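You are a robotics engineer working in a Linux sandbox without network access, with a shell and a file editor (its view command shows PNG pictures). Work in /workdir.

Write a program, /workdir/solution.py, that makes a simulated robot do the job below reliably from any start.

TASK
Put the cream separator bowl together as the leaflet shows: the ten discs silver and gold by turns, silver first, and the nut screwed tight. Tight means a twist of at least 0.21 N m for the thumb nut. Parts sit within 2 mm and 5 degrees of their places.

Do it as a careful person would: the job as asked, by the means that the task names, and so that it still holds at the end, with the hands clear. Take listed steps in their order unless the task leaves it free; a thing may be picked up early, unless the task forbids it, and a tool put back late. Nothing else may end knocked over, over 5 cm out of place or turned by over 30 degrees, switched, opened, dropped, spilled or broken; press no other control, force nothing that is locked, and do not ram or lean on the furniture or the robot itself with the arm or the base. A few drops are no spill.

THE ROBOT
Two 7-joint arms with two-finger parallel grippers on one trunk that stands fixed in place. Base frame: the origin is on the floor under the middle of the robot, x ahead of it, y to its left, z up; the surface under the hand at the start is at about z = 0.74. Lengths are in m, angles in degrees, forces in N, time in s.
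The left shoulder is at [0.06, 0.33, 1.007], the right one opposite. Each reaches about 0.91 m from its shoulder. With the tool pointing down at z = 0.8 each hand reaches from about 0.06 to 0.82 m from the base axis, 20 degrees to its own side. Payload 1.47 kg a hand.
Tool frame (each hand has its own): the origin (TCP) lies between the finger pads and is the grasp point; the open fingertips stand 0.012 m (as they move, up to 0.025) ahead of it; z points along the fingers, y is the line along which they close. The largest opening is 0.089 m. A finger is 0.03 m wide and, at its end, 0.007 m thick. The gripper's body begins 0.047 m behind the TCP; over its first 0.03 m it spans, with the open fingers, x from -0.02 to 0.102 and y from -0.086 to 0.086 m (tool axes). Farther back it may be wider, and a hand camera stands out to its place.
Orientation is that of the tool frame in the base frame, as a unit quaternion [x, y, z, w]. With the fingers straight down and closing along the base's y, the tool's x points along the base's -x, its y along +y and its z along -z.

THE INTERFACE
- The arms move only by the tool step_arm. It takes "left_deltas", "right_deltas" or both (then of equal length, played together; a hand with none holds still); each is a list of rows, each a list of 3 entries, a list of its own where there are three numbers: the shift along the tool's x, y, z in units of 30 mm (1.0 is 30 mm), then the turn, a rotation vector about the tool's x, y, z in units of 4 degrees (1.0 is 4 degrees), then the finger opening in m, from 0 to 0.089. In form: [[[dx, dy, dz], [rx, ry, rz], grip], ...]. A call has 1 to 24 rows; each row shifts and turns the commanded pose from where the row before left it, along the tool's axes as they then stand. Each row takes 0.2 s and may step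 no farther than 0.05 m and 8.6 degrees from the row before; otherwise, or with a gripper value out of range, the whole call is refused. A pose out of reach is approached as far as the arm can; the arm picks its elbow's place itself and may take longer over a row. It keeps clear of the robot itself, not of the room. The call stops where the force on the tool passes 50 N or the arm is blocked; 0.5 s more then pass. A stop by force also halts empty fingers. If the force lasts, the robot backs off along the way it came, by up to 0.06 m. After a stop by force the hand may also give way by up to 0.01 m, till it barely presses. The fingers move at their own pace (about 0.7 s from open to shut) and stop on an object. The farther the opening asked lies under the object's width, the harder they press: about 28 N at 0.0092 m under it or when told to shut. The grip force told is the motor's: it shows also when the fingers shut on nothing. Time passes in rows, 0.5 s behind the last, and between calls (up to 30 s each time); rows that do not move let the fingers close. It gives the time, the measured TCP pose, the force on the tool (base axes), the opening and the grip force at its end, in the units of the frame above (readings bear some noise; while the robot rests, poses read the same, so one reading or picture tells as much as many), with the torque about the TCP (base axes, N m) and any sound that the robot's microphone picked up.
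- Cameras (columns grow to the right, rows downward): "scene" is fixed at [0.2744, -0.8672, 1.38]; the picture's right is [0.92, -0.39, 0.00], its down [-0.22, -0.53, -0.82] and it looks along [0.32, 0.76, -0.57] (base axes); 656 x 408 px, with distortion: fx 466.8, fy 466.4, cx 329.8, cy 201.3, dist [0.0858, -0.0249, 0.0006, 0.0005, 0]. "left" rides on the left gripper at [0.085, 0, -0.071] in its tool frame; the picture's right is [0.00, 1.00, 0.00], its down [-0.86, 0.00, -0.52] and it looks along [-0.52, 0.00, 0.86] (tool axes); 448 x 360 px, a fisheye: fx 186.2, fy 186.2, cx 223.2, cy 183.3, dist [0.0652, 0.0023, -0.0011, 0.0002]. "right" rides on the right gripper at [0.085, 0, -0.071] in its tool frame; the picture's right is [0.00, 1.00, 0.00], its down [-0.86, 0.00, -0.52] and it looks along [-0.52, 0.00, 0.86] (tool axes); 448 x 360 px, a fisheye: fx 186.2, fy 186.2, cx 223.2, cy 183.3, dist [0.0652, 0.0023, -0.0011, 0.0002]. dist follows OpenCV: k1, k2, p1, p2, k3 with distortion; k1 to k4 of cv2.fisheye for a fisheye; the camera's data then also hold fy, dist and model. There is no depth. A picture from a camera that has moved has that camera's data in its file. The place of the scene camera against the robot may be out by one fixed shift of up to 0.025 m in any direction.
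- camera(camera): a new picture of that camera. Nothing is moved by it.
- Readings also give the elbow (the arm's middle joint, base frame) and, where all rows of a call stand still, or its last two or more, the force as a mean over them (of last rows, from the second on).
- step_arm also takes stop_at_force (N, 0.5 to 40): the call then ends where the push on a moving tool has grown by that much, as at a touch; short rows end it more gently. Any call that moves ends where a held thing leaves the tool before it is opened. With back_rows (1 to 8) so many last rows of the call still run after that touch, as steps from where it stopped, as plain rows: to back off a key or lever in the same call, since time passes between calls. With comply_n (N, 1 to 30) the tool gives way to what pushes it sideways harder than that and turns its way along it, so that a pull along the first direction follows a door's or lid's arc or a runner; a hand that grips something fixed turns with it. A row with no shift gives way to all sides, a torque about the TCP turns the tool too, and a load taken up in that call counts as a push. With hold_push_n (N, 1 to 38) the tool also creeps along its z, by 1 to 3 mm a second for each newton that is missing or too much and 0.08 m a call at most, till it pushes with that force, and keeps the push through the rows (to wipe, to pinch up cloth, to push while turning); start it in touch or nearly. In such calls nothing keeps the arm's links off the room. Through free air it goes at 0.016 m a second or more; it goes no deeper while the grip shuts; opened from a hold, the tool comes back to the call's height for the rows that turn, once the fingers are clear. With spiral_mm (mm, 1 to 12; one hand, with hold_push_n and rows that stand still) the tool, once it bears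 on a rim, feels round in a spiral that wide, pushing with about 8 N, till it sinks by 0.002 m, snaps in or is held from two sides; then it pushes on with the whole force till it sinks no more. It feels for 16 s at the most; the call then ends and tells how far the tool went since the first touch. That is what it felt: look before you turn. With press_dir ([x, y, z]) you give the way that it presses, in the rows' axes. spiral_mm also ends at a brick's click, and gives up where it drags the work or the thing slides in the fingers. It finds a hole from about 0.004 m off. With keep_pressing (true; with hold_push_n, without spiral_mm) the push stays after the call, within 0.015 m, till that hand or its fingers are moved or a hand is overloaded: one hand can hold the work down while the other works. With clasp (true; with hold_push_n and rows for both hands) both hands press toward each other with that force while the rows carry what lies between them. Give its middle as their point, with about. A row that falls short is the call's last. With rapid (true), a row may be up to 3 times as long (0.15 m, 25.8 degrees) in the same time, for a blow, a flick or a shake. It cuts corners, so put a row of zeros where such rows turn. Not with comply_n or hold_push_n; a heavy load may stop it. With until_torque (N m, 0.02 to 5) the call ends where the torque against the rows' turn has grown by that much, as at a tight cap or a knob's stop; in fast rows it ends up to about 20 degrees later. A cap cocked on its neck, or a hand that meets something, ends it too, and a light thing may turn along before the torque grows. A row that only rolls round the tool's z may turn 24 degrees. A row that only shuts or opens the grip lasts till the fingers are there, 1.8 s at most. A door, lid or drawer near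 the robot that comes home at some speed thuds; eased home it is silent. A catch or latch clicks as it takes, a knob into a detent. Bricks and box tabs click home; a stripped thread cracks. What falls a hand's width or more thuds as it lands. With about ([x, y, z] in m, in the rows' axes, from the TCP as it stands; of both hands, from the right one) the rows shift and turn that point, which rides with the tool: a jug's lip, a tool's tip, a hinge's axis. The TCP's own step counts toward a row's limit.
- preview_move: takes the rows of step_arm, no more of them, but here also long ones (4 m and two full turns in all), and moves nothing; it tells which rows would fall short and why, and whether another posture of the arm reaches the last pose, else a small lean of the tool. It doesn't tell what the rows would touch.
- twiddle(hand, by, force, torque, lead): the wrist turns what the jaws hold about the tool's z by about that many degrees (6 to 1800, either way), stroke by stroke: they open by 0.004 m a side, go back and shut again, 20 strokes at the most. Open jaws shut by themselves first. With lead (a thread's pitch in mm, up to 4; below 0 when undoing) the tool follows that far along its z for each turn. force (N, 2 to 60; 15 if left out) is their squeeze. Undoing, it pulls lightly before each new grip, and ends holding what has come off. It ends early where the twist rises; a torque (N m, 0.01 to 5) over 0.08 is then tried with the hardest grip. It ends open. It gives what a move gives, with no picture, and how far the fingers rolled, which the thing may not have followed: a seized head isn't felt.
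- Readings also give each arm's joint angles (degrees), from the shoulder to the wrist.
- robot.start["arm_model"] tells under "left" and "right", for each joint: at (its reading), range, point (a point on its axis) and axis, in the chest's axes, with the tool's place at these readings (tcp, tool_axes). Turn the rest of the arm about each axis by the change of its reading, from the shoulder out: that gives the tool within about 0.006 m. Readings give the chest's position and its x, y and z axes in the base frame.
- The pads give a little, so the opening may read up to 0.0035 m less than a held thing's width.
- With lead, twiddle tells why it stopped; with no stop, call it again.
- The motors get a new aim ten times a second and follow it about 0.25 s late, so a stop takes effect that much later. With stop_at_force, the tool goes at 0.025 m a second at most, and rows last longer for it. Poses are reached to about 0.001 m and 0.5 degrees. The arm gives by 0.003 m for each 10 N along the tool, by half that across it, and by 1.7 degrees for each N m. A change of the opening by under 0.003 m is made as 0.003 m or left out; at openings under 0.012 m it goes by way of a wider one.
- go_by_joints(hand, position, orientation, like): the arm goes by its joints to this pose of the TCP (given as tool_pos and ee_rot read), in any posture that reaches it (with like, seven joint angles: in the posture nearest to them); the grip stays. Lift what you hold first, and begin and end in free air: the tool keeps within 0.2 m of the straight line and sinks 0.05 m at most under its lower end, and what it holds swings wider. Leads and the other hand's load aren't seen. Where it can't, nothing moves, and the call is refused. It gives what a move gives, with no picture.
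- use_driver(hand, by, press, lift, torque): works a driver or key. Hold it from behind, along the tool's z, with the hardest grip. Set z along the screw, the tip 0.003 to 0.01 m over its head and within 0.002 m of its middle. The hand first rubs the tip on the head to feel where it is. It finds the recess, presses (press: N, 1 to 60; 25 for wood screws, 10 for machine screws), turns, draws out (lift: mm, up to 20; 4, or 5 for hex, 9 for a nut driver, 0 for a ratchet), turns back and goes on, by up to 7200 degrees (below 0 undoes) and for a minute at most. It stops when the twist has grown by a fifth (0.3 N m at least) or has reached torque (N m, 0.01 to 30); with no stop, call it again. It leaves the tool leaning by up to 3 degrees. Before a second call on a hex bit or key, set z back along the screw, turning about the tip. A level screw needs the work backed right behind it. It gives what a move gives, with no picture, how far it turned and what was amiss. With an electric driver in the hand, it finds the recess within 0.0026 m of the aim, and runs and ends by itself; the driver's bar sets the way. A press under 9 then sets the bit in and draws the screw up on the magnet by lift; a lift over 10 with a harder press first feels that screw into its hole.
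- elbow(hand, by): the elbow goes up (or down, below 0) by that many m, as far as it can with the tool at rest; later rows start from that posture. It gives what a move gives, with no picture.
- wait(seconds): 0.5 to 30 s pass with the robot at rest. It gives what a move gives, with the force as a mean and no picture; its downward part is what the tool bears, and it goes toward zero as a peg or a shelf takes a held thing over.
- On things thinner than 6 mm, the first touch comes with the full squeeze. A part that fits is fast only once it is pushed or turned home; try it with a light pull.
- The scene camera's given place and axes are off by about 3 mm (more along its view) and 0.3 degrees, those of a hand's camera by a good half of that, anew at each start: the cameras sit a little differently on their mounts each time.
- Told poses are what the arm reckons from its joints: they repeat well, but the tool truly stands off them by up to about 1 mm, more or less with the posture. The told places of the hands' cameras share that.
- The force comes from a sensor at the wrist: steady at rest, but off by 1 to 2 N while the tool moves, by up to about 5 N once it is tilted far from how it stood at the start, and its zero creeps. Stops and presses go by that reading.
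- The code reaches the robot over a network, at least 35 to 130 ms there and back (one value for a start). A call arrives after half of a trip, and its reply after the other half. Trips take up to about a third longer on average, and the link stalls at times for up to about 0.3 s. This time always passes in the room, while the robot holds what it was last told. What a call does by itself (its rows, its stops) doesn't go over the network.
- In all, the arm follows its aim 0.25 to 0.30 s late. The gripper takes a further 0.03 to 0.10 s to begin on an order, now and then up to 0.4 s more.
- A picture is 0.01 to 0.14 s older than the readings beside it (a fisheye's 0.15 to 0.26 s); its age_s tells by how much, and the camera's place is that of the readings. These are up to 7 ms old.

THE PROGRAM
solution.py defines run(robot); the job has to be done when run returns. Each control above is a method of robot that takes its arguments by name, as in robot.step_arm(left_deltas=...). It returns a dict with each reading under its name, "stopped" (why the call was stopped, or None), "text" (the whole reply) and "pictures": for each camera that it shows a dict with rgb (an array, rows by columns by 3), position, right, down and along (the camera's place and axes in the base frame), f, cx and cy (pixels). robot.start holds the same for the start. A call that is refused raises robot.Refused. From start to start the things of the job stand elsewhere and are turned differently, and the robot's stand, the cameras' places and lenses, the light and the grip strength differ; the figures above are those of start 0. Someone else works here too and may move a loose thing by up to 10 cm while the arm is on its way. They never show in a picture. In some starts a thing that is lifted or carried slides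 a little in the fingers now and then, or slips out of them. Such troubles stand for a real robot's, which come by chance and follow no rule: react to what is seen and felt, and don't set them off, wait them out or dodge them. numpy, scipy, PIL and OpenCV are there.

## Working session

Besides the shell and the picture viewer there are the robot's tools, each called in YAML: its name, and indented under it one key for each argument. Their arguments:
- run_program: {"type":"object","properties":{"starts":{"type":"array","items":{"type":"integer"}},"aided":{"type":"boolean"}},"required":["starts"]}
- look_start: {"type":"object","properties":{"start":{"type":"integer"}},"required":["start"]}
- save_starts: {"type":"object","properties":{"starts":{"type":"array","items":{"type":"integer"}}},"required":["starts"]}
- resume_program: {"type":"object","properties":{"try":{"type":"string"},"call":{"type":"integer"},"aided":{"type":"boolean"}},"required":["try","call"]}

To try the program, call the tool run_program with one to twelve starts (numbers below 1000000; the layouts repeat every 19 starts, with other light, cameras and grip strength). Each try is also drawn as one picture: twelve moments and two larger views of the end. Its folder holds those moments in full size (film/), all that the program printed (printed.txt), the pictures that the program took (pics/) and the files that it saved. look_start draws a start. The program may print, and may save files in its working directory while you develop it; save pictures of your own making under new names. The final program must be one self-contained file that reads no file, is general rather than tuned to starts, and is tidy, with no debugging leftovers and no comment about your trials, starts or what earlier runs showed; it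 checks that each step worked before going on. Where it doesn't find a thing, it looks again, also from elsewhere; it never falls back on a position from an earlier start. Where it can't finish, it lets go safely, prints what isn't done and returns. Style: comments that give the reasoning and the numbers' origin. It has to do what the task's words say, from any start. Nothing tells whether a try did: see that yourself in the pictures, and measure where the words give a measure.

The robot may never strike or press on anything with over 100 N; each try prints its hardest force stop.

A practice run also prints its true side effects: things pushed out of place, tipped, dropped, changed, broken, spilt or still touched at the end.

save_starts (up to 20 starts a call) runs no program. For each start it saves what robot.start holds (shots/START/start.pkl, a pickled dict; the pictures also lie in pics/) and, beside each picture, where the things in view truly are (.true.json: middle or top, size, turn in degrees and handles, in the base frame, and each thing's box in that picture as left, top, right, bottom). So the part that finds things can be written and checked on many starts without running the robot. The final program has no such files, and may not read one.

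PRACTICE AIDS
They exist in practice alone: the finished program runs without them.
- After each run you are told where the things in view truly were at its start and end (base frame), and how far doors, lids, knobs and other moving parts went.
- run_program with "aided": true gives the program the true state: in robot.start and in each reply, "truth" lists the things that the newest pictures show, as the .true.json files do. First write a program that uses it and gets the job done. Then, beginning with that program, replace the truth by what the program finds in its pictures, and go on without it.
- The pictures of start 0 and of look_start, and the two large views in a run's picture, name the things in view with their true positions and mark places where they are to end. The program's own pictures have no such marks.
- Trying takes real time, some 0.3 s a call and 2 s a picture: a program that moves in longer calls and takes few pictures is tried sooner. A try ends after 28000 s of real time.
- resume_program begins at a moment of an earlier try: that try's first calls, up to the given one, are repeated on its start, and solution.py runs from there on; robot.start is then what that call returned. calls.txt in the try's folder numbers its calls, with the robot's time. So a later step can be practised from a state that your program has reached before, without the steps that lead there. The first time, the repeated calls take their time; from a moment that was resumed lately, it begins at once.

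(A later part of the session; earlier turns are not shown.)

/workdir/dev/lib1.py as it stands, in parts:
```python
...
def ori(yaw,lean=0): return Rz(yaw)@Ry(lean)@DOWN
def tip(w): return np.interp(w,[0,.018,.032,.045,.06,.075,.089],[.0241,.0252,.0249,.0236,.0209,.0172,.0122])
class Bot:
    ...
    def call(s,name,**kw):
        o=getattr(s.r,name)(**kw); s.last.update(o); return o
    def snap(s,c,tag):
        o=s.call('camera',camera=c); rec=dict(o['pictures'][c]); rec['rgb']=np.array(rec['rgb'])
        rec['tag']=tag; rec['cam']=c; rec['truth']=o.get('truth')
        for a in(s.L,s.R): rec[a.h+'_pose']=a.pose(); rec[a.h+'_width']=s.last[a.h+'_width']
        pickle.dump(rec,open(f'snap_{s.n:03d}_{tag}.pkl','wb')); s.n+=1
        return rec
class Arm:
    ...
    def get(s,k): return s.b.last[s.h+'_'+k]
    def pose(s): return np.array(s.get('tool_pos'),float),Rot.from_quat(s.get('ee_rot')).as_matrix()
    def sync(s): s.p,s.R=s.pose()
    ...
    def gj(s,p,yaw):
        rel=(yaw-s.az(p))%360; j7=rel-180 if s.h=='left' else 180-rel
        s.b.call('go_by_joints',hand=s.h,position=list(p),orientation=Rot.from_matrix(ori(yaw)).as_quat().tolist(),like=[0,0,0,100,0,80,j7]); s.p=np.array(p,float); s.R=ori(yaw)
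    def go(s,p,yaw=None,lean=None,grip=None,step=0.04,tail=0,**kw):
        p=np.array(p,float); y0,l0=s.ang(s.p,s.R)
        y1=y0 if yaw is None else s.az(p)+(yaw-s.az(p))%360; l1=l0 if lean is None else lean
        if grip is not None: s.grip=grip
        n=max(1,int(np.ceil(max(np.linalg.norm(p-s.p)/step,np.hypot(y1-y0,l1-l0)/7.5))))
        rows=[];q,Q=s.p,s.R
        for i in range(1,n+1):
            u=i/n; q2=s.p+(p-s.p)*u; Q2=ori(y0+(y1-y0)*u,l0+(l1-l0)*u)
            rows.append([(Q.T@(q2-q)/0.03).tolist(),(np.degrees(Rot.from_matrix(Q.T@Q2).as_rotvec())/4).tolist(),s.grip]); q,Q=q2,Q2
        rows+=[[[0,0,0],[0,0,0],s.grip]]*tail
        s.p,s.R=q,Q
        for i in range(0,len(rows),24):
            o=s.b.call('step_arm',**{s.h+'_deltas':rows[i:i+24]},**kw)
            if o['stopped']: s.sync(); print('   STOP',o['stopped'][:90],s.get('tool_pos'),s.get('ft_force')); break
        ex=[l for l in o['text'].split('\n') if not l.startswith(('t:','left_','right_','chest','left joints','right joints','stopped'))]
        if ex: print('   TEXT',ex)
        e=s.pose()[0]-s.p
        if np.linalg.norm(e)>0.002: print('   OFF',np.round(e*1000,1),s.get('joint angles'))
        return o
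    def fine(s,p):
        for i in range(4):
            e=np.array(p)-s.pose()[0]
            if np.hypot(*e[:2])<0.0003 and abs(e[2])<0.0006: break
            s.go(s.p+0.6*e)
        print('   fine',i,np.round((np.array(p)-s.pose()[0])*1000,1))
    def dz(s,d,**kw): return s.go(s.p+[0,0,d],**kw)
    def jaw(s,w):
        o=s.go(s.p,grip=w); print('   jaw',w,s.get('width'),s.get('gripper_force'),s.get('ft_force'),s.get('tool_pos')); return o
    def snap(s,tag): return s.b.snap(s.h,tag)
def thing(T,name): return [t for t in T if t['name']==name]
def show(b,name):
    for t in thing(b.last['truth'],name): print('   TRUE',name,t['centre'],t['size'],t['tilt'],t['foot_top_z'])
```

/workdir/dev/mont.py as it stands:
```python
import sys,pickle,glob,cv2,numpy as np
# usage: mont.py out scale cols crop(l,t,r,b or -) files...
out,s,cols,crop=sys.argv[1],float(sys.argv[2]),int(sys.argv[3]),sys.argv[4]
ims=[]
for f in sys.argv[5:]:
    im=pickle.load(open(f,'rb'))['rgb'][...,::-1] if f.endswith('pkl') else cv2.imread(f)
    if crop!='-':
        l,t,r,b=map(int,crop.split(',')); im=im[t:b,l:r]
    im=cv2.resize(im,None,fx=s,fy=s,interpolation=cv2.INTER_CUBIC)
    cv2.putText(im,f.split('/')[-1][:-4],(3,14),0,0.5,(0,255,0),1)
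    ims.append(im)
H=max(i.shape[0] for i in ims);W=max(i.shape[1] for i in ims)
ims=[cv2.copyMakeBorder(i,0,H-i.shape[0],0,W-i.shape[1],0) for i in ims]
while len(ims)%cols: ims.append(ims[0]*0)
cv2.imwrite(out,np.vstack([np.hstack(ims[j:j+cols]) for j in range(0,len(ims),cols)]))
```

```bash
cd /workdir; cat runs/007*/printed.txt | grep -v "fine" | cut -c1-170 | sed 's/the force on the tool changed by as much as was asked; the//' | awk '/== (silver|gold)/{n++} !(n>2&&n<9&&/jaw|TRUE/)'
```

```text
== disc carrier
   TEXT ['left hand out of reach, approached as far as the arm can: row 10 (row 10: the arm is stretched; short by 0.028 m and 3.0 degrees)']
   OFF [-59.   29.2  10.6] [16.4, 65.9, -21.3, 19.8, 19.4, 95.4, -87.7]
   OFF [-59.3  28.9  11. ] [20.9, 57.0, -17.5, 50.7, 15.1, 73.9, -90.0]
   OFF [-59.2  28.3  10.4] [21.0, 59.1, -16.7, 53.6, 15.2, 69.0, -90.2]
   TEXT ['left hand out of reach, approached as far as the arm can: row 1 (row 1: the arm is stretched; short by 0.014 m and 0.0 degrees)']
   OFF [-72.4  30.3  15.4] [16.7, 74.3, -14.4, 25.1, 14.0, 80.9, -86.4]
   TEXT ['left hand out of reach, approached as far as the arm can: row 1 (row 1: the arm is stretched; short by 0.024 m and 0.0 degrees)']
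   OFF [-94.5  38.4  20.9] [16.7, 74.3, -14.4, 25.1, 14.1, 80.9, -86.5]
   TEXT ['left hand out of reach, approached as far as the arm can: row 1 (row 1: the arm is stretched; short by 0.024 m and 0.0 degrees)']
   OFF [-116.3   46.3   26.3] [16.4, 75.4, -14.3, 23.0, 13.9, 81.8, -86.1]
   TEXT ['left hand out of reach, approached as far as the arm can: row 1 (row 1: the arm is stretched; short by 0.024 m and 0.0 degrees)']
   OFF [-138.3   54.3   31.7] [16.4, 75.4, -14.3, 23.0, 13.9, 81.8, -86.1]
   OFF [-139.4   54.8   28.1] [16.4, 75.6, -14.2, 23.0, 13.7, 81.9, -86.1]
   jaw 0.011000000000000001 0.0109 0.1 [-0.3, 0.4, 0.0] [0.7633, 0.1608, 0.8106]
   OFF [-141.1   55.2   28.2] [13.6, 74.5, -0.2, 19.8, 0.1, 85.3, -83.3]
   OFF [-134.    66.7   28.9] [10.9, 29.6, 0.0, 78.2, -0.1, 71.8, -86.0]
   OFF [-161.8  102.9   27.8] [27.8, -6.3, 20.3, 125.1, 2.3, 60.8, -110.1]
   OFF [-169.    91.7   27.3] [28.9, 17.3, 20.1, 100.6, -6.6, 63.3, -105.8]
   OFF [-171.2   86.8   27.8] [30.1, 26.6, 19.2, 88.3, -9.2, 66.6, -105.9]
   OFF [-172.9   84.2   27.4] [30.5, 30.3, 18.7, 83.1, -10.0, 68.0, -106.4]
   OFF [-172.2   83.6   28.4] [30.5, 31.9, 18.5, 80.7, -10.4, 68.9, -106.8]
   TRUE disc carrier [0.804, 0.145, 0.769] [0.06, 0.06, 0.059] 0 [0.74, 0.799]
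   OFF [-162.9  100.4   25.1] [26.2, 2.0, 22.9, 133.0, -1.1, 45.0, -107.1]
   OFF [-162.9  100.5   25.1] [26.2, 2.0, 22.9, 133.0, -1.1, 45.0, -107.1]
   jaw 0.035 0.0347 0.0 [-0.5, 0.1, 0.1] [0.3464, 0.0009, 0.8652]
   OFF [-162.3  100.8   25.6] [25.9, -5.5, 22.4, 126.3, 2.4, 58.6, -109.9]
   OFF [-121.2  108.7   24.4] [11.7, -50.8, -14.3, 152.8, -11.1, 77.2, -151.9]
== silver disc
   OFF [-126.9   96.4   25.4] [19.0, -26.1, -12.5, 143.3, -6.1, 62.4, -146.4]
   OFF [-126.9   96.7   25.4] [19.7, -14.3, -15.2, 153.9, -5.5, 40.0, -147.7]
   OFF [-126.9   96.7   25.9] [20.5, -7.3, -16.0, 155.7, -3.5, 31.2, -149.3]
   OFF [-134.    87.5   25.4] [25.0, 8.8, -11.2, 140.3, 3.5, 31.0, -146.0]
   OFF [-135.9   83.6   26.5] [25.1, 15.1, -9.7, 132.3, 4.9, 32.8, -145.2]
   OFF [-137.6   82.1   26. ] [24.9, 17.7, -9.2, 129.1, 5.3, 33.4, -145.2]
   OFF [-137.7   80.7   26. ] [24.6, 18.9, -9.0, 127.6, 5.5, 33.7, -145.3]
   OFF [-137.8   80.7   26.2] [24.7, 18.8, -9.0, 127.6, 5.5, 33.7, -145.3]
   jaw 0.049999999999999996 0.0563 16.8 [-0.4, -0.4, -0.2] [0.5171, 0.2023, 0.7797]
   OFF [-137.    81.5   26.5] [24.7, 14.9, -9.3, 126.9, 4.1, 38.2, -144.4]
   OFF [-126.9   96.4   25.7] [19.2, -26.2, -12.7, 143.4, -6.1, 62.3, -146.3]
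   OFF [-163.4   99.4   26.4] [35.7, -5.8, 13.0, 125.1, 1.5, 60.3, -109.0]
   OFF [-170.8   88.3   25.4] [35.5, 16.7, 12.7, 100.8, -4.1, 62.8, -107.3]
   OFF [-172.7   83.6   26.7] [35.6, 25.9, 12.1, 88.4, -5.7, 66.1, -108.0]
   OFF [-174.1   81.    26.4] [35.6, 29.6, 11.9, 83.2, -6.3, 67.6, -108.6]
   OFF [-173.7   80.7   25.9] [35.4, 31.1, 11.7, 81.2, -6.4, 68.2, -109.0]
   OFF [-162.1  101.5   25.8] [33.3, 4.0, 15.6, 134.0, -1.6, 41.9, -106.9]
   TEXT ['heard: thud']
   OFF [-162.2  101.5   25.8] [33.3, 4.0, 15.6, 134.1, -1.6, 41.9, -106.9]
   jaw 0.068 0.0675 0.1 [-0.1, 0.0, 0.3] [0.3471, 0.0019, 0.8472]
   OFF [-162.1  101.9   26.2] [32.8, -5.5, 15.5, 126.4, 1.7, 58.6, -109.5]
   OFF [-118.9  109.1   25.4] [15.8, -51.0, -17.3, 152.2, -13.5, 77.7, -149.3]
== gold disc
   jaw 0.049999999999999996 0.0588 22.9 [-0.1, 0.2, -0.4] [0.477, -0.2723, 0.7786]
   jaw 0.068 0.0679 0.0 [0.1, 0.1, -0.4] [0.5089, -0.099, 0.8209]
   TRUE gold disc [0.508, -0.101, 0.786] 0 [0.778, 0.795]
== silver disc
   OFF [-136.8   96.8   25.7] [27.9, -20.4, -9.0, 139.1, -3.4, 61.0, -135.8]
   OFF [-135.8   95.3   26. ] [28.3, -8.7, -10.1, 148.7, -2.2, 39.7, -136.9]
   OFF [-135.8   95.6   26.8] [28.4, -2.4, -10.2, 150.5, -0.5, 31.8, -138.2]
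   OFF [-143.7   87.4   26.2] [30.2, 14.7, -6.9, 131.7, 3.3, 33.6, -136.1]
   OFF [-145.5   83.    26.3] [29.8, 21.6, -5.9, 122.3, 3.8, 36.2, -135.7]
   OFF [-146.3   81.    26.7] [29.4, 24.3, -5.6, 118.4, 4.0, 37.3, -135.7]
   OFF [-146.3   80.3   26.6] [29.1, 25.5, -5.4, 116.8, 4.0, 37.8, -135.9]
   OFF [-146.3   80.2   26.8] [29.1, 25.5, -5.4, 116.8, 4.0, 37.8, -135.9]
   OFF [-146.5   80.1   26.9] [29.0, 21.9, -5.4, 116.2, 3.2, 41.9, -135.3]
   OFF [-135.4   95.3   26. ] [26.0, -19.9, -7.2, 138.7, -2.6, 61.0, -136.3]
   OFF [-161.3  101.8   26.2] [37.6, -5.8, 10.8, 125.1, 1.3, 60.4, -109.2]
   OFF [-169.8   90.6   27.2] [37.3, 16.4, 10.6, 100.7, -3.3, 63.0, -107.9]
   OFF [-172.    85.4   27.7] [39.6, 25.6, 7.1, 88.3, -3.3, 66.1, -109.5]
   OFF [-172.9   83.1   27.1] [39.2, 29.4, 7.0, 83.2, -3.6, 67.5, -110.2]
   OFF [-172.8   82.2   27.4] [39.0, 30.9, 6.9, 81.0, -3.7, 68.2, -110.6]
   OFF [-162.5  100.5   24.7] [38.4, 4.1, 10.6, 134.0, -1.1, 41.8, -107.2]
   OFF [-162.   101.6   24.7] [38.3, 4.0, 10.5, 134.1, -1.0, 41.8, -107.4]
   OFF [-162.5  101.    25.8] [37.8, -5.2, 10.8, 126.4, 1.2, 58.5, -109.0]
   OFF [-120.2  108.3   24.1] [20.5, -52.6, -20.7, 152.3, -16.3, 78.7, -146.0]
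== gold disc
== silver disc
   OFF [-147.2   94.1   25.3] [37.2, -11.6, -7.3, 131.2, -1.6, 60.2, -126.1]
   OFF [-146.8   93.1   25.4] [36.8, -0.9, -7.2, 140.3, 0.0, 40.4, -127.4]
   OFF [-146.6   92.8   25. ] [36.5, 4.9, -6.8, 141.8, 1.3, 33.2, -128.3]
   OFF [-154.2   83.5   25.6] [36.0, 22.5, -4.6, 119.5, 3.1, 37.9, -127.6]
   OFF [-156.8   78.8   26.1] [35.0, 29.7, -3.9, 108.9, 3.1, 41.4, -127.7]
   OFF [-157.3   76.7   25.9] [34.3, 32.8, -3.7, 104.2, 3.1, 43.0, -128.0]
   OFF [-156.6   74.9   26.1] [34.0, 34.2, -3.6, 102.1, 3.1, 43.7, -128.2]
   OFF [-156.7   74.7   26. ] [34.0, 34.2, -3.6, 102.1, 3.1, 43.7, -128.2]
   OFF [-157.    75.4   26.1] [33.8, 31.0, -3.5, 101.6, 2.6, 47.3, -127.9]
   OFF [-146.8   93.1   25.4] [33.0, -11.3, -3.2, 131.0, -0.6, 60.2, -126.8]
   OFF [-162.8   99.6   25.3] [40.7, -5.5, 8.0, 125.1, 1.0, 60.3, -108.7]
   OFF [-170.4   88.5   25.7] [43.5, 16.4, 3.7, 100.6, -1.1, 62.9, -109.4]
   OFF [-172.6   84.2   26.9] [42.5, 25.4, 3.5, 88.5, -1.6, 66.0, -110.6]
   OFF [-173.8   81.4   26.5] [41.9, 29.3, 3.4, 83.1, -1.7, 67.5, -111.3]
   OFF [-173.    80.8   26.2] [41.5, 30.9, 3.4, 80.9, -1.8, 68.2, -111.9]
   OFF [-162.2  101.3   25.5] [42.0, 3.9, 6.8, 134.0, -0.6, 41.9, -107.7]
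   TEXT ['heard: thud']
   OFF [-162.1  101.4   25.6] [42.0, 3.9, 6.8, 134.0, -0.6, 41.9, -107.7]
   OFF [-161.9  101.8   25.5] [41.3, -5.1, 7.2, 126.3, 0.8, 58.6, -108.8]
   OFF [-120.3  109.7   25.1] [23.3, -53.5, -22.8, 152.0, -18.2, 79.7, -144.3]
== gold disc
== silver disc
   OFF [-123.9   87.8   25.6] [36.5, -10.1, -32.3, 128.1, -6.0, 60.6, -149.4]
   OFF [-124.9   88.6   25.1] [35.8, 1.9, -33.2, 137.4, 1.8, 41.0, -155.7]
   OFF [-124.1   87.8   26. ] [34.6, 8.2, -31.5, 138.8, 7.9, 34.4, -160.1]
   OFF [-130.8   78.8   25.9] [33.9, 22.4, -24.9, 122.4, 15.2, 38.1, -158.2]
   OFF [-132.9   75.4   26. ] [32.5, 28.3, -22.7, 114.2, 16.5, 40.6, -157.3]
   OFF [-133.6   73.5   26.3] [31.7, 30.9, -21.9, 110.4, 16.9, 41.8, -157.1]
   OFF [-134.4   72.9   26.4] [33.0, 32.3, -23.5, 108.8, 18.6, 42.6, -158.1]
   OFF [-134.4   72.8   26.4] [32.9, 32.3, -23.5, 108.8, 18.6, 42.5, -158.1]
   OFF [-134.1   72.8   27. ] [33.5, 28.8, -24.4, 108.4, 16.3, 46.1, -156.5]
   OFF [-125.5   87.4   25.7] [34.0, -10.3, -29.9, 128.6, -5.7, 60.4, -149.6]
   OFF [-162.4  101.7   25.7] [50.4, -5.7, -1.6, 125.3, -0.1, 60.3, -108.1]
   OFF [-170.1   89.8   25.9] [52.0, 16.4, -5.9, 100.6, 2.0, 62.9, -111.5]
   OFF [-173.3   84.6   26.2] [49.9, 25.5, -5.7, 88.4, 2.8, 66.1, -113.3]
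   OFF [-174.    83.    26.6] [48.7, 29.3, -5.5, 83.1, 3.0, 67.7, -114.2]
   OFF [-173.4   81.7   26.7] [48.1, 30.9, -5.5, 80.8, 3.1, 68.3, -114.7]
   OFF [-161.9  101.8   25.2] [51.1, 3.9, -2.4, 134.0, 0.3, 41.9, -108.5]
   OFF [-161.8  101.8   25.3] [51.1, 3.9, -2.4, 134.0, 0.3, 41.9, -108.5]
   OFF [-161.9  101.5   25.7] [50.3, -5.1, -1.5, 126.3, -0.1, 58.6, -108.1]
   OFF [-120.2  109.4   24.8] [30.4, -55.9, -27.4, 151.6, -22.4, 81.7, -139.4]
== gold disc
== silver disc
   OFF [-134.2   85.4   26.3] [49.1, -5.6, -34.2, 123.9, -3.5, 60.7, -140.3]
   OFF [-133.7   86.1   26.6] [47.1, 6.2, -33.4, 132.7, 5.3, 42.2, -147.1]
   OFF [-133.8   85.    26.3] [45.3, 12.1, -31.0, 134.0, 10.8, 36.0, -150.9]
   OFF [-139.7   77.    30.4] [44.0, 28.5, -27.4, 113.1, 18.3, 43.1, -151.0]
   OFF [-141.3   71.3   28.6] [41.2, 35.4, -24.9, 103.6, 20.0, 45.2, -150.5]
   OFF [-142.6   69.6   28. ] [41.1, 38.4, -25.5, 99.4, 21.6, 47.0, -151.3]
   OFF [-142.3   69.    28. ] [40.3, 39.6, -25.2, 97.4, 21.6, 47.8, -151.3]
   OFF [-142.2   69.9   28.4] [40.3, 39.6, -25.3, 97.4, 21.6, 47.8, -151.4]
   jaw 0.049999999999999996 0.0532 2.0 [-0.3, 2.2, 4.1] [0.6188, 0.1384, 0.7797]
   OFF [-143.2   69.8   26.8] [40.7, 36.4, -25.9, 97.3, 19.6, 50.7, -150.1]
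   OFF [-134.5   85.8   25.4] [46.7, -5.5, -31.9, 124.2, -3.3, 60.4, -140.3]
   OFF [-161.2   99.9   25.6] [63.7, -5.4, -14.4, 124.7, -1.7, 60.6, -106.5]
   OFF [-168.6   89.4   26.7] [59.8, 17.0, -14.8, 100.2, 4.8, 63.5, -113.4]
   OFF [-171.1   84.5   25.9] [58.6, 26.5, -16.7, 88.2, 8.0, 66.5, -116.4]
   OFF [-172.9   81.9   26.7] [56.9, 30.1, -16.2, 82.9, 8.7, 68.2, -117.3]
   OFF [-172.2   81.4   26.7] [55.9, 31.7, -16.1, 80.7, 9.0, 68.8, -117.9]
   OFF [-159.1  100.    27.3] [62.2, 4.4, -13.6, 133.1, 1.5, 42.5, -109.2]
   OFF [-159.1  100.    27.2] [62.2, 4.4, -13.6, 133.1, 1.5, 42.5, -109.2]
   jaw 0.068 0.0683 0.1 [-0.1, 0.0, 0.1] [0.3502, 0.0004, 0.8486]
   OFF [-158.8  100.5   27.2] [61.2, -4.7, -12.3, 125.5, -1.2, 59.0, -107.2]
   OFF [-117.5  108.3   26.5] [38.8, -59.0, -32.4, 150.5, -27.3, 84.6, -133.3]
== gold disc
   jaw 0.049999999999999996 0.0588 21.8 [-0.1, -0.1, -0.6] [0.5279, -0.3803, 0.7793]
   jaw 0.068 0.0679 0.2 [-0.3, -0.1, -0.4] [0.5094, -0.0996, 0.8205]
   TRUE gold disc [0.509, -0.101, 0.786] 0 [0.778, 0.795]
   TRUE gold disc [0.509, -0.101, 0.789] 0 [0.781, 0.798]
   TRUE gold disc [0.509, -0.101, 0.792] 0 [0.784, 0.801]
   TRUE gold disc [0.509, -0.101, 0.795] 0 [0.787, 0.804]
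   TRUE gold disc [0.509, -0.101, 0.798] 0 [0.79, 0.807]
   OFF [ 0.6 -0.2 -2.3] [44.7, -21.7, -29.6, 137.2, -11.7, 62.3, -127.8]
== necked disc
   OFF [-141.9   82.5   27.2] [63.0, 3.5, -40.1, 115.5, 2.5, 61.9, -135.0]
   OFF [-141.3   82.6   26.9] [60.1, 11.0, -37.6, 122.3, 8.8, 49.4, -139.5]
   OFF [-141.4   82.7   27.3] [61.0, 16.2, -38.3, 124.2, 14.5, 43.9, -143.5]
   OFF [-148.3   72.    27.8] [53.8, 34.8, -32.6, 100.2, 23.1, 51.8, -145.5]
   OFF [-149.7   68.1   28.2] [49.1, 42.4, -30.1, 88.2, 24.0, 56.0, -144.8]
   OFF [-150.6   66.2   27.3] [47.1, 45.6, -29.1, 83.1, 24.3, 57.6, -144.5]
   OFF [-150.8   65.9   28.2] [46.1, 46.8, -28.8, 80.8, 24.3, 58.6, -144.5]
   OFF [-150.8   65.9   28.3] [46.1, 46.8, -28.8, 80.8, 24.3, 58.6, -144.5]
   jaw 0.017 0.0171 0.0 [0.0, -0.5, -0.3] [0.6372, 0.0538, 0.8094]
   OFF [-150.5   65.7   28.4] [46.0, 44.4, -29.1, 79.5, 22.7, 61.9, -143.6]
   OFF [-142.    82.8   27.1] [61.9, 3.2, -38.9, 115.7, 2.4, 61.6, -134.9]
   OFF [-159.5   99.6   27.5] [72.3, -5.5, -22.8, 124.2, -2.6, 60.9, -105.9]
   OFF [-167.6   89.1   27.3] [71.2, 18.5, -28.0, 100.1, 9.5, 64.0, -116.5]
   OFF [-170.2   84.1   27.6] [66.0, 27.9, -26.3, 87.8, 13.0, 67.4, -119.4]
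   OFF [-171.1   81.6   28. ] [63.6, 31.7, -25.5, 82.4, 14.1, 69.1, -120.5]
   OFF [-170.3   80.5   28.3] [62.4, 33.2, -25.2, 80.2, 14.4, 69.7, -121.0]
   TRUE necked disc [0.69, -0.046, 0.777] [0.064, 0.064, 0.033] 0 [0.761, 0.794]
   OFF [-158.8   97.6   27. ] [75.3, 2.9, -26.6, 131.7, 1.8, 45.7, -109.3]
   OFF [-158.8   97.6   27. ] [75.3, 2.9, -26.6, 131.7, 1.8, 45.7, -109.3]
   jaw 0.04 0.0392 0.0 [0.1, -0.2, 0.4] [0.3505, -0.002, 0.867]
   OFF [-159.3   98.    26.4] [74.4, -4.7, -25.0, 125.2, -2.3, 59.0, -106.1]
   OFF [-116.4  105.4   26.7] [47.0, -63.0, -36.2, 149.7, -31.8, 88.2, -127.2]
== bowl hood
   OFF [ 1.4  0.9 -1.3] [7.0, 58.6, -33.9, 58.5, 30.4, 70.5, -163.3]
   OFF [ 1.6  1.  -1.4] [7.0, 58.6, -33.9, 58.5, 30.4, 70.5, -163.3]
   OFF [ 0.8  0.8 -1.7] [7.1, 58.3, -34.0, 59.0, 30.3, 70.3, -163.4]
   jaw 0.025999999999999995 0.0367 27.5 [0.4, 0.5, -0.7] [0.7364, -0.4571, 0.8256]
   OFF [ 0.3  0.9 -2.9] [2.8, 55.7, -32.9, 44.8, 26.7, 85.1, -159.8]
   OFF [ 2.  -0.6  0.4] [61.4, 10.9, -36.3, 112.3, 7.1, 59.0, -128.2]
   OFF [ 2.1 -0.4  0.6] [61.5, 10.6, -36.3, 112.7, 6.9, 58.8, -127.9]
   OFF [ 2.6 -0.3  0.9] [61.5, 10.6, -36.3, 112.7, 6.9, 58.8, -128.0]
   OFF [1.9 0.3 0.9] [61.6, 10.4, -36.2, 112.8, 6.9, 58.7, -127.8]
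   TRUE bowl hood [0.535, -0.114, 0.888] [0.078, 0.078, 0.071] 61 [0.823, 0.954]
   STOP stopped in row 5 (right hand):   [0.5101, -0.1005, 0.9173] [1.7, -0.8, -1.6]
   OFF [-2.3  0.9  0. ] [60.7, 11.4, -35.4, 113.8, 7.9, 57.4, -128.7]
   jaw 0.05 0.0504 0.0 [0.1, 0.2, -0.8] [0.5078, -0.0996, 0.9173]
   OFF [-2.1  1.6 -0.4] [60.8, 11.3, -35.4, 113.5, 7.8, 57.7, -128.4]
   OFF [-2.3  1.1 -0.4] [53.8, -24.6, -37.1, 137.2, -16.1, 63.7, -123.5]
== thumb nut
   OFF [-2.8  0.5  1.2] [36.3, 29.8, -44.7, 92.1, 22.1, 67.2, -163.2]
   OFF [-1.8  0.9  0.8] [34.2, 39.4, -40.0, 98.7, 30.5, 53.2, -168.3]
   OFF [-1.6  0.5  1.9] [32.0, 43.0, -36.8, 99.2, 32.6, 48.8, -169.6]
   OFF [-1.7  0.4  1.4] [31.7, 43.3, -36.7, 99.0, 32.7, 48.8, -169.6]
   OFF [-2.   0.7  1.8] [31.7, 43.3, -36.7, 99.0, 32.7, 48.8, -169.6]
   OFF [-2.3  0.8  2.1] [31.7, 43.3, -36.7, 99.0, 32.7, 48.8, -169.6]
   OFF [-2.1  0.4  2.1] [31.6, 43.4, -36.6, 98.7, 32.7, 48.9, -169.6]
   OFF [-2.1  0.4  2.1] [31.6, 43.4, -36.6, 98.7, 32.7, 48.9, -169.6]
   jaw 0.022 0.0311 22.8 [-0.2, 0.3, -1.1] [0.644, -0.3233, 0.7691]
   OFF [-2.2  0.7  1.9] [33.5, 40.7, -39.3, 98.5, 31.3, 52.1, -168.8]
   OFF [-1.4  1.2  0.8] [37.1, 30.7, -46.0, 91.5, 23.1, 67.7, -163.7]
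   OFF [-2.   0.4  0.6] [67.5, 11.1, -42.5, 112.9, 8.5, 59.1, -128.8]
   OFF [-2.   0.5  0.5] [67.3, 11.4, -42.5, 112.6, 8.7, 59.1, -129.1]
   TRUE thumb nut [0.509, -0.099, 0.908] [0.032, 0.032, 0.014] 0 [0.901, 0.915]
   STOP stopped in row 12 (right hand):  [0.5095, -0.0994, 0.8913] [0.7, -0.6, -1.1]
   TRUE thumb nut [0.509, -0.1, 0.87] [0.032, 0.032, 0.014] 0 [0.863, 0.877]
```

```bash
cd /workdir; python3 - <<'E'
s=open('dev/lib1.py').read()
s=s.replace("if np.linalg.norm(e)>0.002: print('   OFF',np.round(e*1000,1),s.get('joint angles'))","if np.linalg.norm(e)>0.003: print('   OFF',np.round(e*1000,1),s.get('joint angles')); s.sync()")
s=s.replace("        print('   fine',i,np.round((np.array(p)-s.pose()[0])*1000,1))\n","        s.p=np.array(p,float)\n")
s=s.replace("o['stopped'][:90]","o['stopped'][:50]")
open('dev/lib1.py','w').write(s)
E
cat > dev/e6.py <<'E'
def run(robot):
    b=Bot(robot); B=np.array([0.5093,-0.0996])
    S=[(0.522, 0.203), (0.541, 0.12), (0.56, 0.036), (0.604, 0.222), (0.623, 0.138)]
    G=[(0.477, -0.272), (0.448, -0.353), (0.42, -0.434), (0.556, -0.299), (0.528, -0.38)]
    b.R.go([0.42,-0.08,1.05],90,-55)
    for yaw,w in((180,0.089),(90,0.089),(90,0.06),(90,0.03),(90,0.0)):
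        b.L.go([0.42,0.12,0.98],yaw,0,grip=w,tail=3); b.R.snap('hand')
    b.R.go([0.42,-0.33,1.0],-45,0)
    def home(a): a.go([0.42,0.25*np.sign(a.sh[1]),0.96])
    def move(a,name,c,yaw,wopen,w,ztip,zplace,yaw2,rel,snap=True,guard=4,lean=0,zc=0.93,zhi=0.93):
        print('==',name)
        o=-ori(yaw,lean)[:,2]*(tip(w)-0.006)+[0,0,0.006]; o2=-ori(yaw2,lean)[:,2]*(tip(w)-0.006)+[0,0,0.006]
        a.go(np.r_[c,zhi-0.02]+o,yaw,lean,grip=wopen)
        a.go(np.r_[c,ztip+0.04]+o,step=0.025)
        a.go(np.r_[c,ztip]+o,step=0.005,stop_at_force=5); a.fine(np.r_[c,ztip]+o)
        if snap: a.snap(name)
        a.jaw(w-0.010); a.dz(0.03,step=0.005); a.go(np.r_[c,zhi-0.02]+o); a.go(np.r_[(c+B)/2,zc-0.02]+o)
        a.go(np.r_[B,zc-0.02]+o2,yaw2); a.fine(np.r_[B,zc-0.02]+o2)
        if snap: a.snap(name)
        a.go(np.r_[B,zplace]+o2,step=0.005,stop_at_force=guard)
        if snap: a.snap(name)
        if rel is None: return
        a.jaw(rel); a.go(np.r_[B,0.90]+o2,step=0.02); a.snap(name+'_done')
        T=[t for t in thing(b.last['truth'],name) if np.hypot(*(np.array(t['centre'][:2])-B))<0.05]
        if T: t=max(T,key=lambda t:t['centre'][2]); print('   TRUE',t['centre'],t['tilt'],t['foot_top_z'])
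        home(a)
    move(b.L,'disc carrier',(0.801,0.147),166,0.04,0.021,0.785,0.820,140,0.035,lean=25,zc=0.95,zhi=0.86)
    for i in range(5):
        move(b.L,'silver disc',S[i],30,0.074,0.06,0.758,0.8005,30,0.068,snap=i in(0,4))
        move(b.R,'gold disc',G[i],-30,0.074,0.06,0.758,0.8005,-30,0.068,snap=i in(0,4))
    move(b.L,'necked disc',(0.642,0.054),30,0.045,0.027,0.783,0.825,30,0.04)
    move(b.R,'bowl hood',(0.737,-0.457),-40,0.055,0.036,0.8015,0.835,-30,0.05,zc=0.97,zhi=0.88)
    move(b.R,'thumb nut',(0.644,-0.323),-30,0.05,0.032,0.744,0.860,-30,None)
    b.snap('scene','s'); show(b,'thumb nut')
E
cat dev/lib1.py dev/e6.py > solution.py
```

```text
(no output)
```

resume_program:
  try: "006_start0"
  call: 29
  aided: true

```text
start 0: the program ran to its end; ended at 455 s after 300 calls; force stops 0; side effects: bowl nut is still touched; picture: runs/008_start0/film.png
truly, at the start (base frame, m): rubber ring middle [0.648, -0.135, 0.757], turned -98.0 degrees; disc carrier middle [0.801, 0.147, 0.769], turned 79.0 degrees; silver disc middle [0.522, 0.203, 0.771], turned -77.0 degrees; gold disc middle [0.477, -0.272, 0.771], turned -109.0 degrees; silver disc middle [0.541, 0.12, 0.771], turned -77.0 degrees; gold disc middle [0.448, -0.353, 0.771], turned -109.0 degrees; silver disc middle [0.56, 0.036, 0.771], turned -77.0 degrees; gold disc middle [0.42, -0.434, 0.771], turned -109.0 degrees; silver disc middle [0.604, 0.222, 0.771], turned -77.0 degrees; gold disc middle [0.556, -0.299, 0.771], turned -109.0 degrees; silver disc middle [0.623, 0.138, 0.771], turned -77.0 degrees; gold disc middle [0.528, -0.38, 0.771], turned -109.0 degrees; necked disc middle [0.642, 0.054, 0.777], turned -77.0 degrees; bowl hood middle [0.737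, -0.457, 0.775], turned 84.0 degrees; thumb nut middle [0.644, -0.323, 0.747], turned 18.0 degrees; peg board middle [0.488, -0.367, 0.763], turned -109.0 degrees
truly, at the end (base frame, m): rubber ring middle [0.51, -0.1, 0.778], turned -100.0 degrees; disc carrier middle [0.509, -0.1, 0.807], turned 54.0 degrees; silver disc middle [0.519, 0.001, 0.754], turned 38.0 degrees; silver disc middle [0.464, 0.032, 0.748], turned 58.0 degrees; silver disc middle [0.454, 0.017, 0.761], turned -1.0 degrees; gold disc middle [0.509, -0.1, 0.807], turned -109.0 degrees; necked disc middle [0.584, -0.041, 0.76], turned 53.0 degrees; bowl hood middle [0.509, -0.1, 0.815], turned 94.0 degrees; thumb nut middle [0.51, -0.1, 0.867], turned 16.0 degrees; ring rest middle [0.649, -0.135, 0.748], turned -98.0 degrees; peg board middle [0.582, 0.129, 0.763], turned -77.0 degrees; peg board middle [0.488, -0.367, 0.763], turned -109.0 degrees; leaflet middle [0.81, -0.133, 0.873], turned -90.0 degrees
4, -70.3, 91.1, -73.8]
   TRUE [0.51, -0.099, 0.795] 0 [0.787, 0.804]
== gold disc
   jaw 0.049999999999999996 0.0588 22.2 [-0.3, -0.3, -0.5] [0.5274, -0.3803, 0.7795]
   jaw 0.068 0.0679 0.0 [-0.4, 0.1, -0.6] [0.5087, -0.0996, 0.8208]
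   TRUE [0.51, -0.1, 0.807] 0 [0.799, 0.816]
== necked disc
   jaw 0.017 0.0262 25.5 [0.1, -0.2, 0.0] [0.6421, 0.0542, 0.8082]
   TEXT ['left hand out of reach, approached as far as the arm can: row 3 (row 3: joint 1 at its end (1 is at the shoulder); short by 0.036 m and 0.0 degrees)']
   OFF [23.3 27.9  1.2] [175.2, -68.5, -88.5, 75.2, -69.3, 96.3, -77.6]
   TEXT ['left hand out of reach, approached as far as the arm can: row 1 (row 1: joint 1 at its end (1 is at the shoulder); short by 0.02 m and 1.0 degrees)']
   OFF [13.7 16.   0.3] [175.4, -68.5, -88.6, 75.1, -69.3, 96.3, -77.5]
   TEXT ['left hand out of reach, approached as far as the arm can: row 1 (row 1: joint 1 at its end (1 is at the shoulder); short by 0.02 m and 0.0 degrees)']
   OFF [12.7 16.   0.4] [175.2, -66.6, -90.9, 75.5, -66.9, 94.5, -77.9]
   TEXT ['left hand out of reach, approached as far as the arm can: row 1 (row 1: joint 1 at its end (1 is at the shoulder); short by 0.02 m and 0.0 degrees)']
   OFF [12.5 14.8  0.9] [175.5, -66.6, -90.9, 75.3, -66.9, 94.6, -77.8]
   TEXT ['left hand out of reach, approached as far as the arm can: row 1 (row 1: joint 1 at its end (1 is at the shoulder); short by 0.019 m and 0.0 degrees)']
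   OFF [11.5 14.6  0.8] [175.5, -66.6, -90.9, 75.5, -66.8, 94.5, -77.6]
   STOP stopped in row 7 (left hand): the force on the too [0.5293, -0.0747, 0.9127] [-0.1, -0.6, -0.4]
   jaw 0.04 0.0395 0.1 [-0.2, -0.5, 0.1] [0.5295, -0.0749, 0.9129]
   TEXT ['left hand out of reach, approached as far as the arm can: row 1 (row 1: joint 1 at its end (1 is at the shoulder); short by 0.015 m and 0.0 degrees)']
   OFF [ 18.2  23.8 -11.1] [175.5, -67.4, -92.9, 77.1, -67.1, 92.6, -77.0]
== bowl hood
   jaw 0.025999999999999995 0.0367 28.1 [-0.1, -0.2, -0.6] [0.7369, -0.4571, 0.8266]
   STOP stopped in row 23 (right hand): the force on the t [0.5098, -0.1, 0.8651] [0.3, -0.6, -0.4]
   jaw 0.05 0.0504 0.0 [0.1, 0.2, -0.5] [0.5088, -0.0996, 0.8653]
   TRUE [0.509, -0.1, 0.815] 0 [0.779, 0.85]
== thumb nut
   jaw 0.022 0.0311 22.6 [0.2, -0.2, 1.0] [0.6442, -0.3232, 0.7697]
   STOP stopped in row 11 (right hand): the force on the t [0.5103, -0.0998, 0.8902] [0.1, 0.1, -0.7]
   TRUE thumb nut [0.51, -0.1, 0.867] [0.032, 0.032, 0.014] 0 [0.86, 0.874]
```

```bash
cd /workdir; ls runs dev; grep -v jaw runs/008_start0/printed.txt | cut -c1-150 | head -40; python3 dev/mont.py v/a.png 1.3 3 - runs/008_start0/snap_00[0-4]*
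```

```text
dev:
cam.py
e1.py
e2.py
e3.py
e4.py
e5.py
e6.py
fit0.py
lib0.py
lib1.py
m1.py
mont.py

runs:
002_start0
003_start0
004_start0
005_start0
006_start0
007_start0
008_start0
== disc carrier
   STOP stopped in row 22 (left hand): the force on the to [0.5036, -0.0945, 0.8473] [-1.1, -0.1, 1.2]
   TRUE [0.51, -0.1, 0.807] 0 [0.778, 0.837]
== silver disc
   TRUE [0.51, -0.099, 0.789] 0 [0.781, 0.798]
== gold disc
   TRUE [0.51, -0.099, 0.792] 0 [0.784, 0.801]
== silver disc
   TRUE [0.51, -0.099, 0.795] 0 [0.787, 0.804]
== gold disc
   TRUE [0.51, -0.099, 0.798] 0 [0.79, 0.807]
== silver disc
   TEXT ['left hand out of reach, approached as far as the arm can: row 2 (row 2: joint 1 at its end (1 is at the shoulder); short by 0.021 m and 0.0 
   OFF [ 5.7 19.7  0.7] [175.5, -66.4, -90.9, 77.7, -66.7, 94.4, -76.4]
   TEXT ['left hand out of reach, approached as far as the arm can: row 1 (row 1: joint 1 at its end (1 is at the shoulder); short by 0.012 m and 0.0 
   OFF [ 4.8 12.3  0.1] [175.4, -66.5, -90.9, 77.6, -66.6, 94.2, -76.6]
   TEXT ['left hand out of reach, approached as far as the arm can: row 1 (row 1: joint 1 at its end (1 is at the shoulder); short by 0.012 m and 0.0 
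   OFF [ 3.9 11.2  0.1] [175.6, -66.5, -90.9, 77.5, -66.6, 94.2, -76.6]
   TEXT ['left hand out of reach, approached as far as the arm can: row 1 (row 1: joint 1 at its end (1 is at the shoulder); short by 0.012 m and 0.0 
   OFF [ 4.1 12.   0.2] [175.5, -64.8, -92.8, 77.8, -64.6, 92.7, -77.1]
   TEXT ['left hand out of reach, approached as far as the arm can: row 1 (row 1: joint 1 at its end (1 is at the shoulder); short by 0.012 m and 0.0 
   OFF [ 4.6 10.9  0.2] [175.3, -64.8, -92.8, 78.3, -64.9, 92.2, -76.4]
   STOP stopped in row 14 (left hand): the force on the to [0.5155, -0.0812, 0.8719] [-0.2, -0.1, 0.1]
   TEXT ['left hand out of reach, approached as far as the arm can: row 1 (row 1: joint 1 at its end (1 is at the shoulder); short by 0.003 m and 0.0 
   OFF [  6.4  14.1 -34.8] [175.5, -72.7, -90.2, 79.9, -72.6, 93.1, -74.1]
   TRUE [0.51, -0.099, 0.795] 0 [0.787, 0.804]
== gold disc
   TRUE [0.51, -0.1, 0.801] 0 [0.793, 0.81]
== silver disc
   TEXT ['left hand out of reach, approached as far as the arm can: row 5 (row 5: joint 1 at its end (1 is at the shoulder); short by 0.02 m and 0.0 d
   OFF [ 5.4 18.3 -0.2] [175.4, -67.6, -89.5, 78.1, -68.3, 94.9, -75.4]
   TEXT ['left hand out of reach, approached as far as the arm can: row 1 (row 1: joint 1 at its end (1 is at the shoulder); short by 0.011 m and 0.0 
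   OFF [ 3.3 11.5 -0. ] [175.3, -67.6, -89.4, 78.1, -68.3, 95.0, -75.4]
   TEXT ['left hand out of reach, approached as far as the arm can: row 1 (row 1: joint 1 at its end (1 is at the shoulder); short by 0.012 m and 0.0 
   OFF [ 3.3 11.3 -0.1] [175.3, -67.6, -89.4, 78.1, -68.3, 95.0, -75.4]
   TEXT ['left hand out of reach, approached as far as the arm can: row 1 (row 1: joint 1 at its end (1 is at the shoulder); short by 0.012 m and 0.0 
   OFF [ 3.3 11.3 -0.1] [175.3, -67.6, -89.4, 78.1, -68.3, 95.0, -75.4]
   TEXT ['left hand out of reach, approached as far as the arm can: row 1 (row 1: joint 1 at its end (1 is at the shoulder); short by 0.012 m and 0.0 
   OFF [ 3.3 11.3 -0.1] [175.3, -67.6, -89.4, 78.1, -68.3, 95.0, -75.4]
   STOP stopped in row 14 (left hand): the force on the to [0.5142, -0.0812, 0.872] [-0.4, 0.2, 0.1]
```

View /workdir/runs/008_start0/film.png

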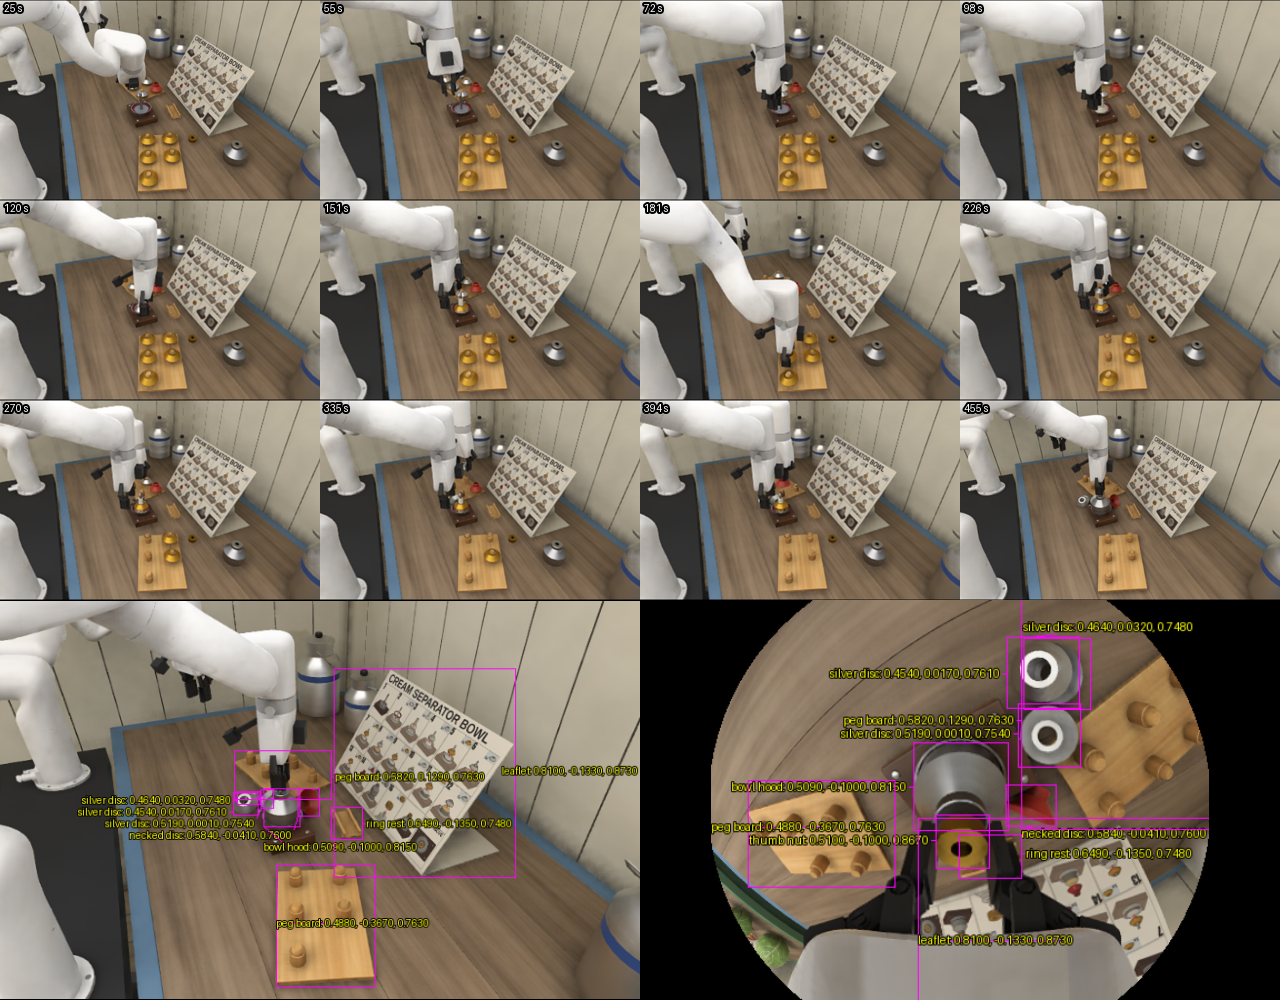

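```bash
cd /workdir; cat > dev/e7.py <<'E'
def run(robot):
    b=Bot(robot); a=b.R; a.grip=0.022
    def rep(o):
        print(o['t'],a.get('tool_pos'),a.get('width'),a.get('gripper_force'),a.get('ft_force'),a.get('ft_torque'),a.get('joint angles')[6],'|',o['stopped'],[l for l in o['text'].split('\n') if not l.startswith(('t:','left_','right_','chest'))],[k for k in o if not k.startswith(('left_','right_','chest'))])
        a.snap('n'); print('   ',[(t['centre'],t['yaw'],t['tilt'],t['foot_top_z']) for t in b.last['truth'] if t['name'] in('thumb nut','bowl hood')])
    for by in (180,360,720,1800,1800):
        o=b.call('twiddle',hand='right',by=by,force=20,torque=0.3,lead=1.5); rep(o)
E
cat dev/lib1.py dev/e7.py > solution.py
```

```text
(no output)
```

resume_program:
  try: "008_start0"
  call: 300
  aided: true

```text
start 0: the program ran to its end; ended at 432 s after 10 calls; force stops 0; side effects: none; picture: runs/009_start0/film.png
truly, at the start (base frame, m): rubber ring middle [0.648, -0.135, 0.757], turned -98.0 degrees; disc carrier middle [0.801, 0.147, 0.769], turned 79.0 degrees; silver disc middle [0.522, 0.203, 0.771], turned -77.0 degrees; gold disc middle [0.477, -0.272, 0.771], turned -109.0 degrees; silver disc middle [0.541, 0.12, 0.771], turned -77.0 degrees; gold disc middle [0.448, -0.353, 0.771], turned -109.0 degrees; silver disc middle [0.56, 0.036, 0.771], turned -77.0 degrees; gold disc middle [0.42, -0.434, 0.771], turned -109.0 degrees; silver disc middle [0.604, 0.222, 0.771], turned -77.0 degrees; gold disc middle [0.556, -0.299, 0.771], turned -109.0 degrees; silver disc middle [0.623, 0.138, 0.771], turned -77.0 degrees; gold disc middle [0.528, -0.38, 0.771], turned -109.0 degrees; necked disc middle [0.642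, 0.054, 0.777], turned -77.0 degrees; bowl hood middle [0.737, -0.457, 0.775], turned 84.0 degrees; thumb nut middle [0.644, -0.323, 0.747], turned 18.0 degrees; peg board middle [0.488, -0.367, 0.763], turned -109.0 degrees
truly, at the end (base frame, m): rubber ring middle [0.51, -0.1, 0.777], turned -100.0 degrees; disc carrier middle [0.509, -0.1, 0.807], turned 54.0 degrees; silver disc middle [0.509, -0.1, 0.789], turned -75.0 degrees; gold disc middle [0.509, -0.1, 0.792], turned -107.0 degrees; silver disc middle [0.509, -0.1, 0.795], turned -76.0 degrees; gold disc middle [0.509, -0.1, 0.798], turned -109.0 degrees; silver disc middle [0.519, 0.001, 0.754], turned 38.0 degrees; gold disc middle [0.509, -0.1, 0.801], turned -106.0 degrees; silver disc middle [0.464, 0.032, 0.748], turned 58.0 degrees; gold disc middle [0.509, -0.1, 0.804], turned -109.0 degrees; silver disc middle [0.454, 0.017, 0.761], turned -1.0 degrees; gold disc middle [0.509, -0.1, 0.807], turned -109.0 degrees; necked disc middle [0.584, -0.041, 0.76], turned 53.0 degrees; bowl hood middle [0.733, -0.453, 0.775], turned -95.0 degrees; thumb nut middle [0.644, -0.323, 0.747], turned 18.0 degrees; skim milk can middle [0.861, -0.669, 0.868], turned -70.0 degrees
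422.5 [0.7358, -0.4585, 0.8557] 0.0556 0.0 [-0.2, 0.0, -0.6] [0.01, -0.04, 0.01] 17.9 | None ['fingers rolled: 180.0', 'strokes: 2'] ['stopped', 'text', 't', 'fingers rolled', 'strokes', 'truth', 'pictures']
    [([0.733, -0.453, 0.775], -95.0, 0, [0.74, 0.811]), ([0.644, -0.323, 0.747], 18.0, 0, [0.74, 0.754])]
424.9 [0.7358, -0.4585, 0.8557] 0.0 22.1 [-0.1, -0.1, -0.6] [0.02, -0.02, 0.01] 17.9 | the jaws are shut, and hold nothing ['fingers rolled: 0.0', 'strokes: 0', 'stopped: the jaws are shut, and hold nothing'] ['stopped', 'text', 't', 'fingers rolled', 'strokes', 'truth', 'pictures']
    [([0.733, -0.453, 0.775], -95.0, 0, [0.74, 0.811]), ([0.644, -0.323, 0.747], 18.0, 0, [0.74, 0.754])]
427.1 [0.7358, -0.4585, 0.8556] 0.0 22.3 [-0.2, -0.2, -0.4] [0.04, -0.04, 0.01] 17.9 | the jaws are shut, and hold nothing ['fingers rolled: 0.0', 'strokes: 0', 'stopped: the jaws are shut, and hold nothing'] ['stopped', 'text', 't', 'fingers rolled', 'strokes', 'truth', 'pictures']
    [([0.733, -0.453, 0.775], -95.0, 0, [0.74, 0.811]), ([0.644, -0.323, 0.747], 18.0, 0, [0.74, 0.754])]
429.3 [0.7358, -0.4585, 0.8557] 0.0 22.8 [-0.2, -0.2, -0.5] [0.03, -0.03, 0.01] 17.9 | the jaws are shut, and hold nothing ['fingers rolled: 0.0', 'strokes: 0', 'stopped: the jaws are shut, and hold nothing'] ['stopped', 'text', 't', 'fingers rolled', 'strokes', 'truth', 'pictures']
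    [([0.733, -0.453, 0.775], -95.0, 0, [0.74, 0.811]), ([0.644, -0.323, 0.747], 18.0, 0, [0.74, 0.754])]
431.5 [0.7358, -0.4585, 0.8557] 0.0 22.2 [-0.1, 0.0, -0.6] [0.01, -0.02, 0.01] 17.9 | the jaws are shut, and hold nothing ['fingers rolled: 0.0', 'strokes: 0', 'stopped: the jaws are shut, and hold nothing'] ['stopped', 'text', 't', 'fingers rolled', 'strokes', 'truth', 'pictures']
    [([0.733, -0.453, 0.775], -95.0, 0, [0.74, 0.811]), ([0.644, -0.323, 0.747], 18.0, 0, [0.74, 0.754])]
```

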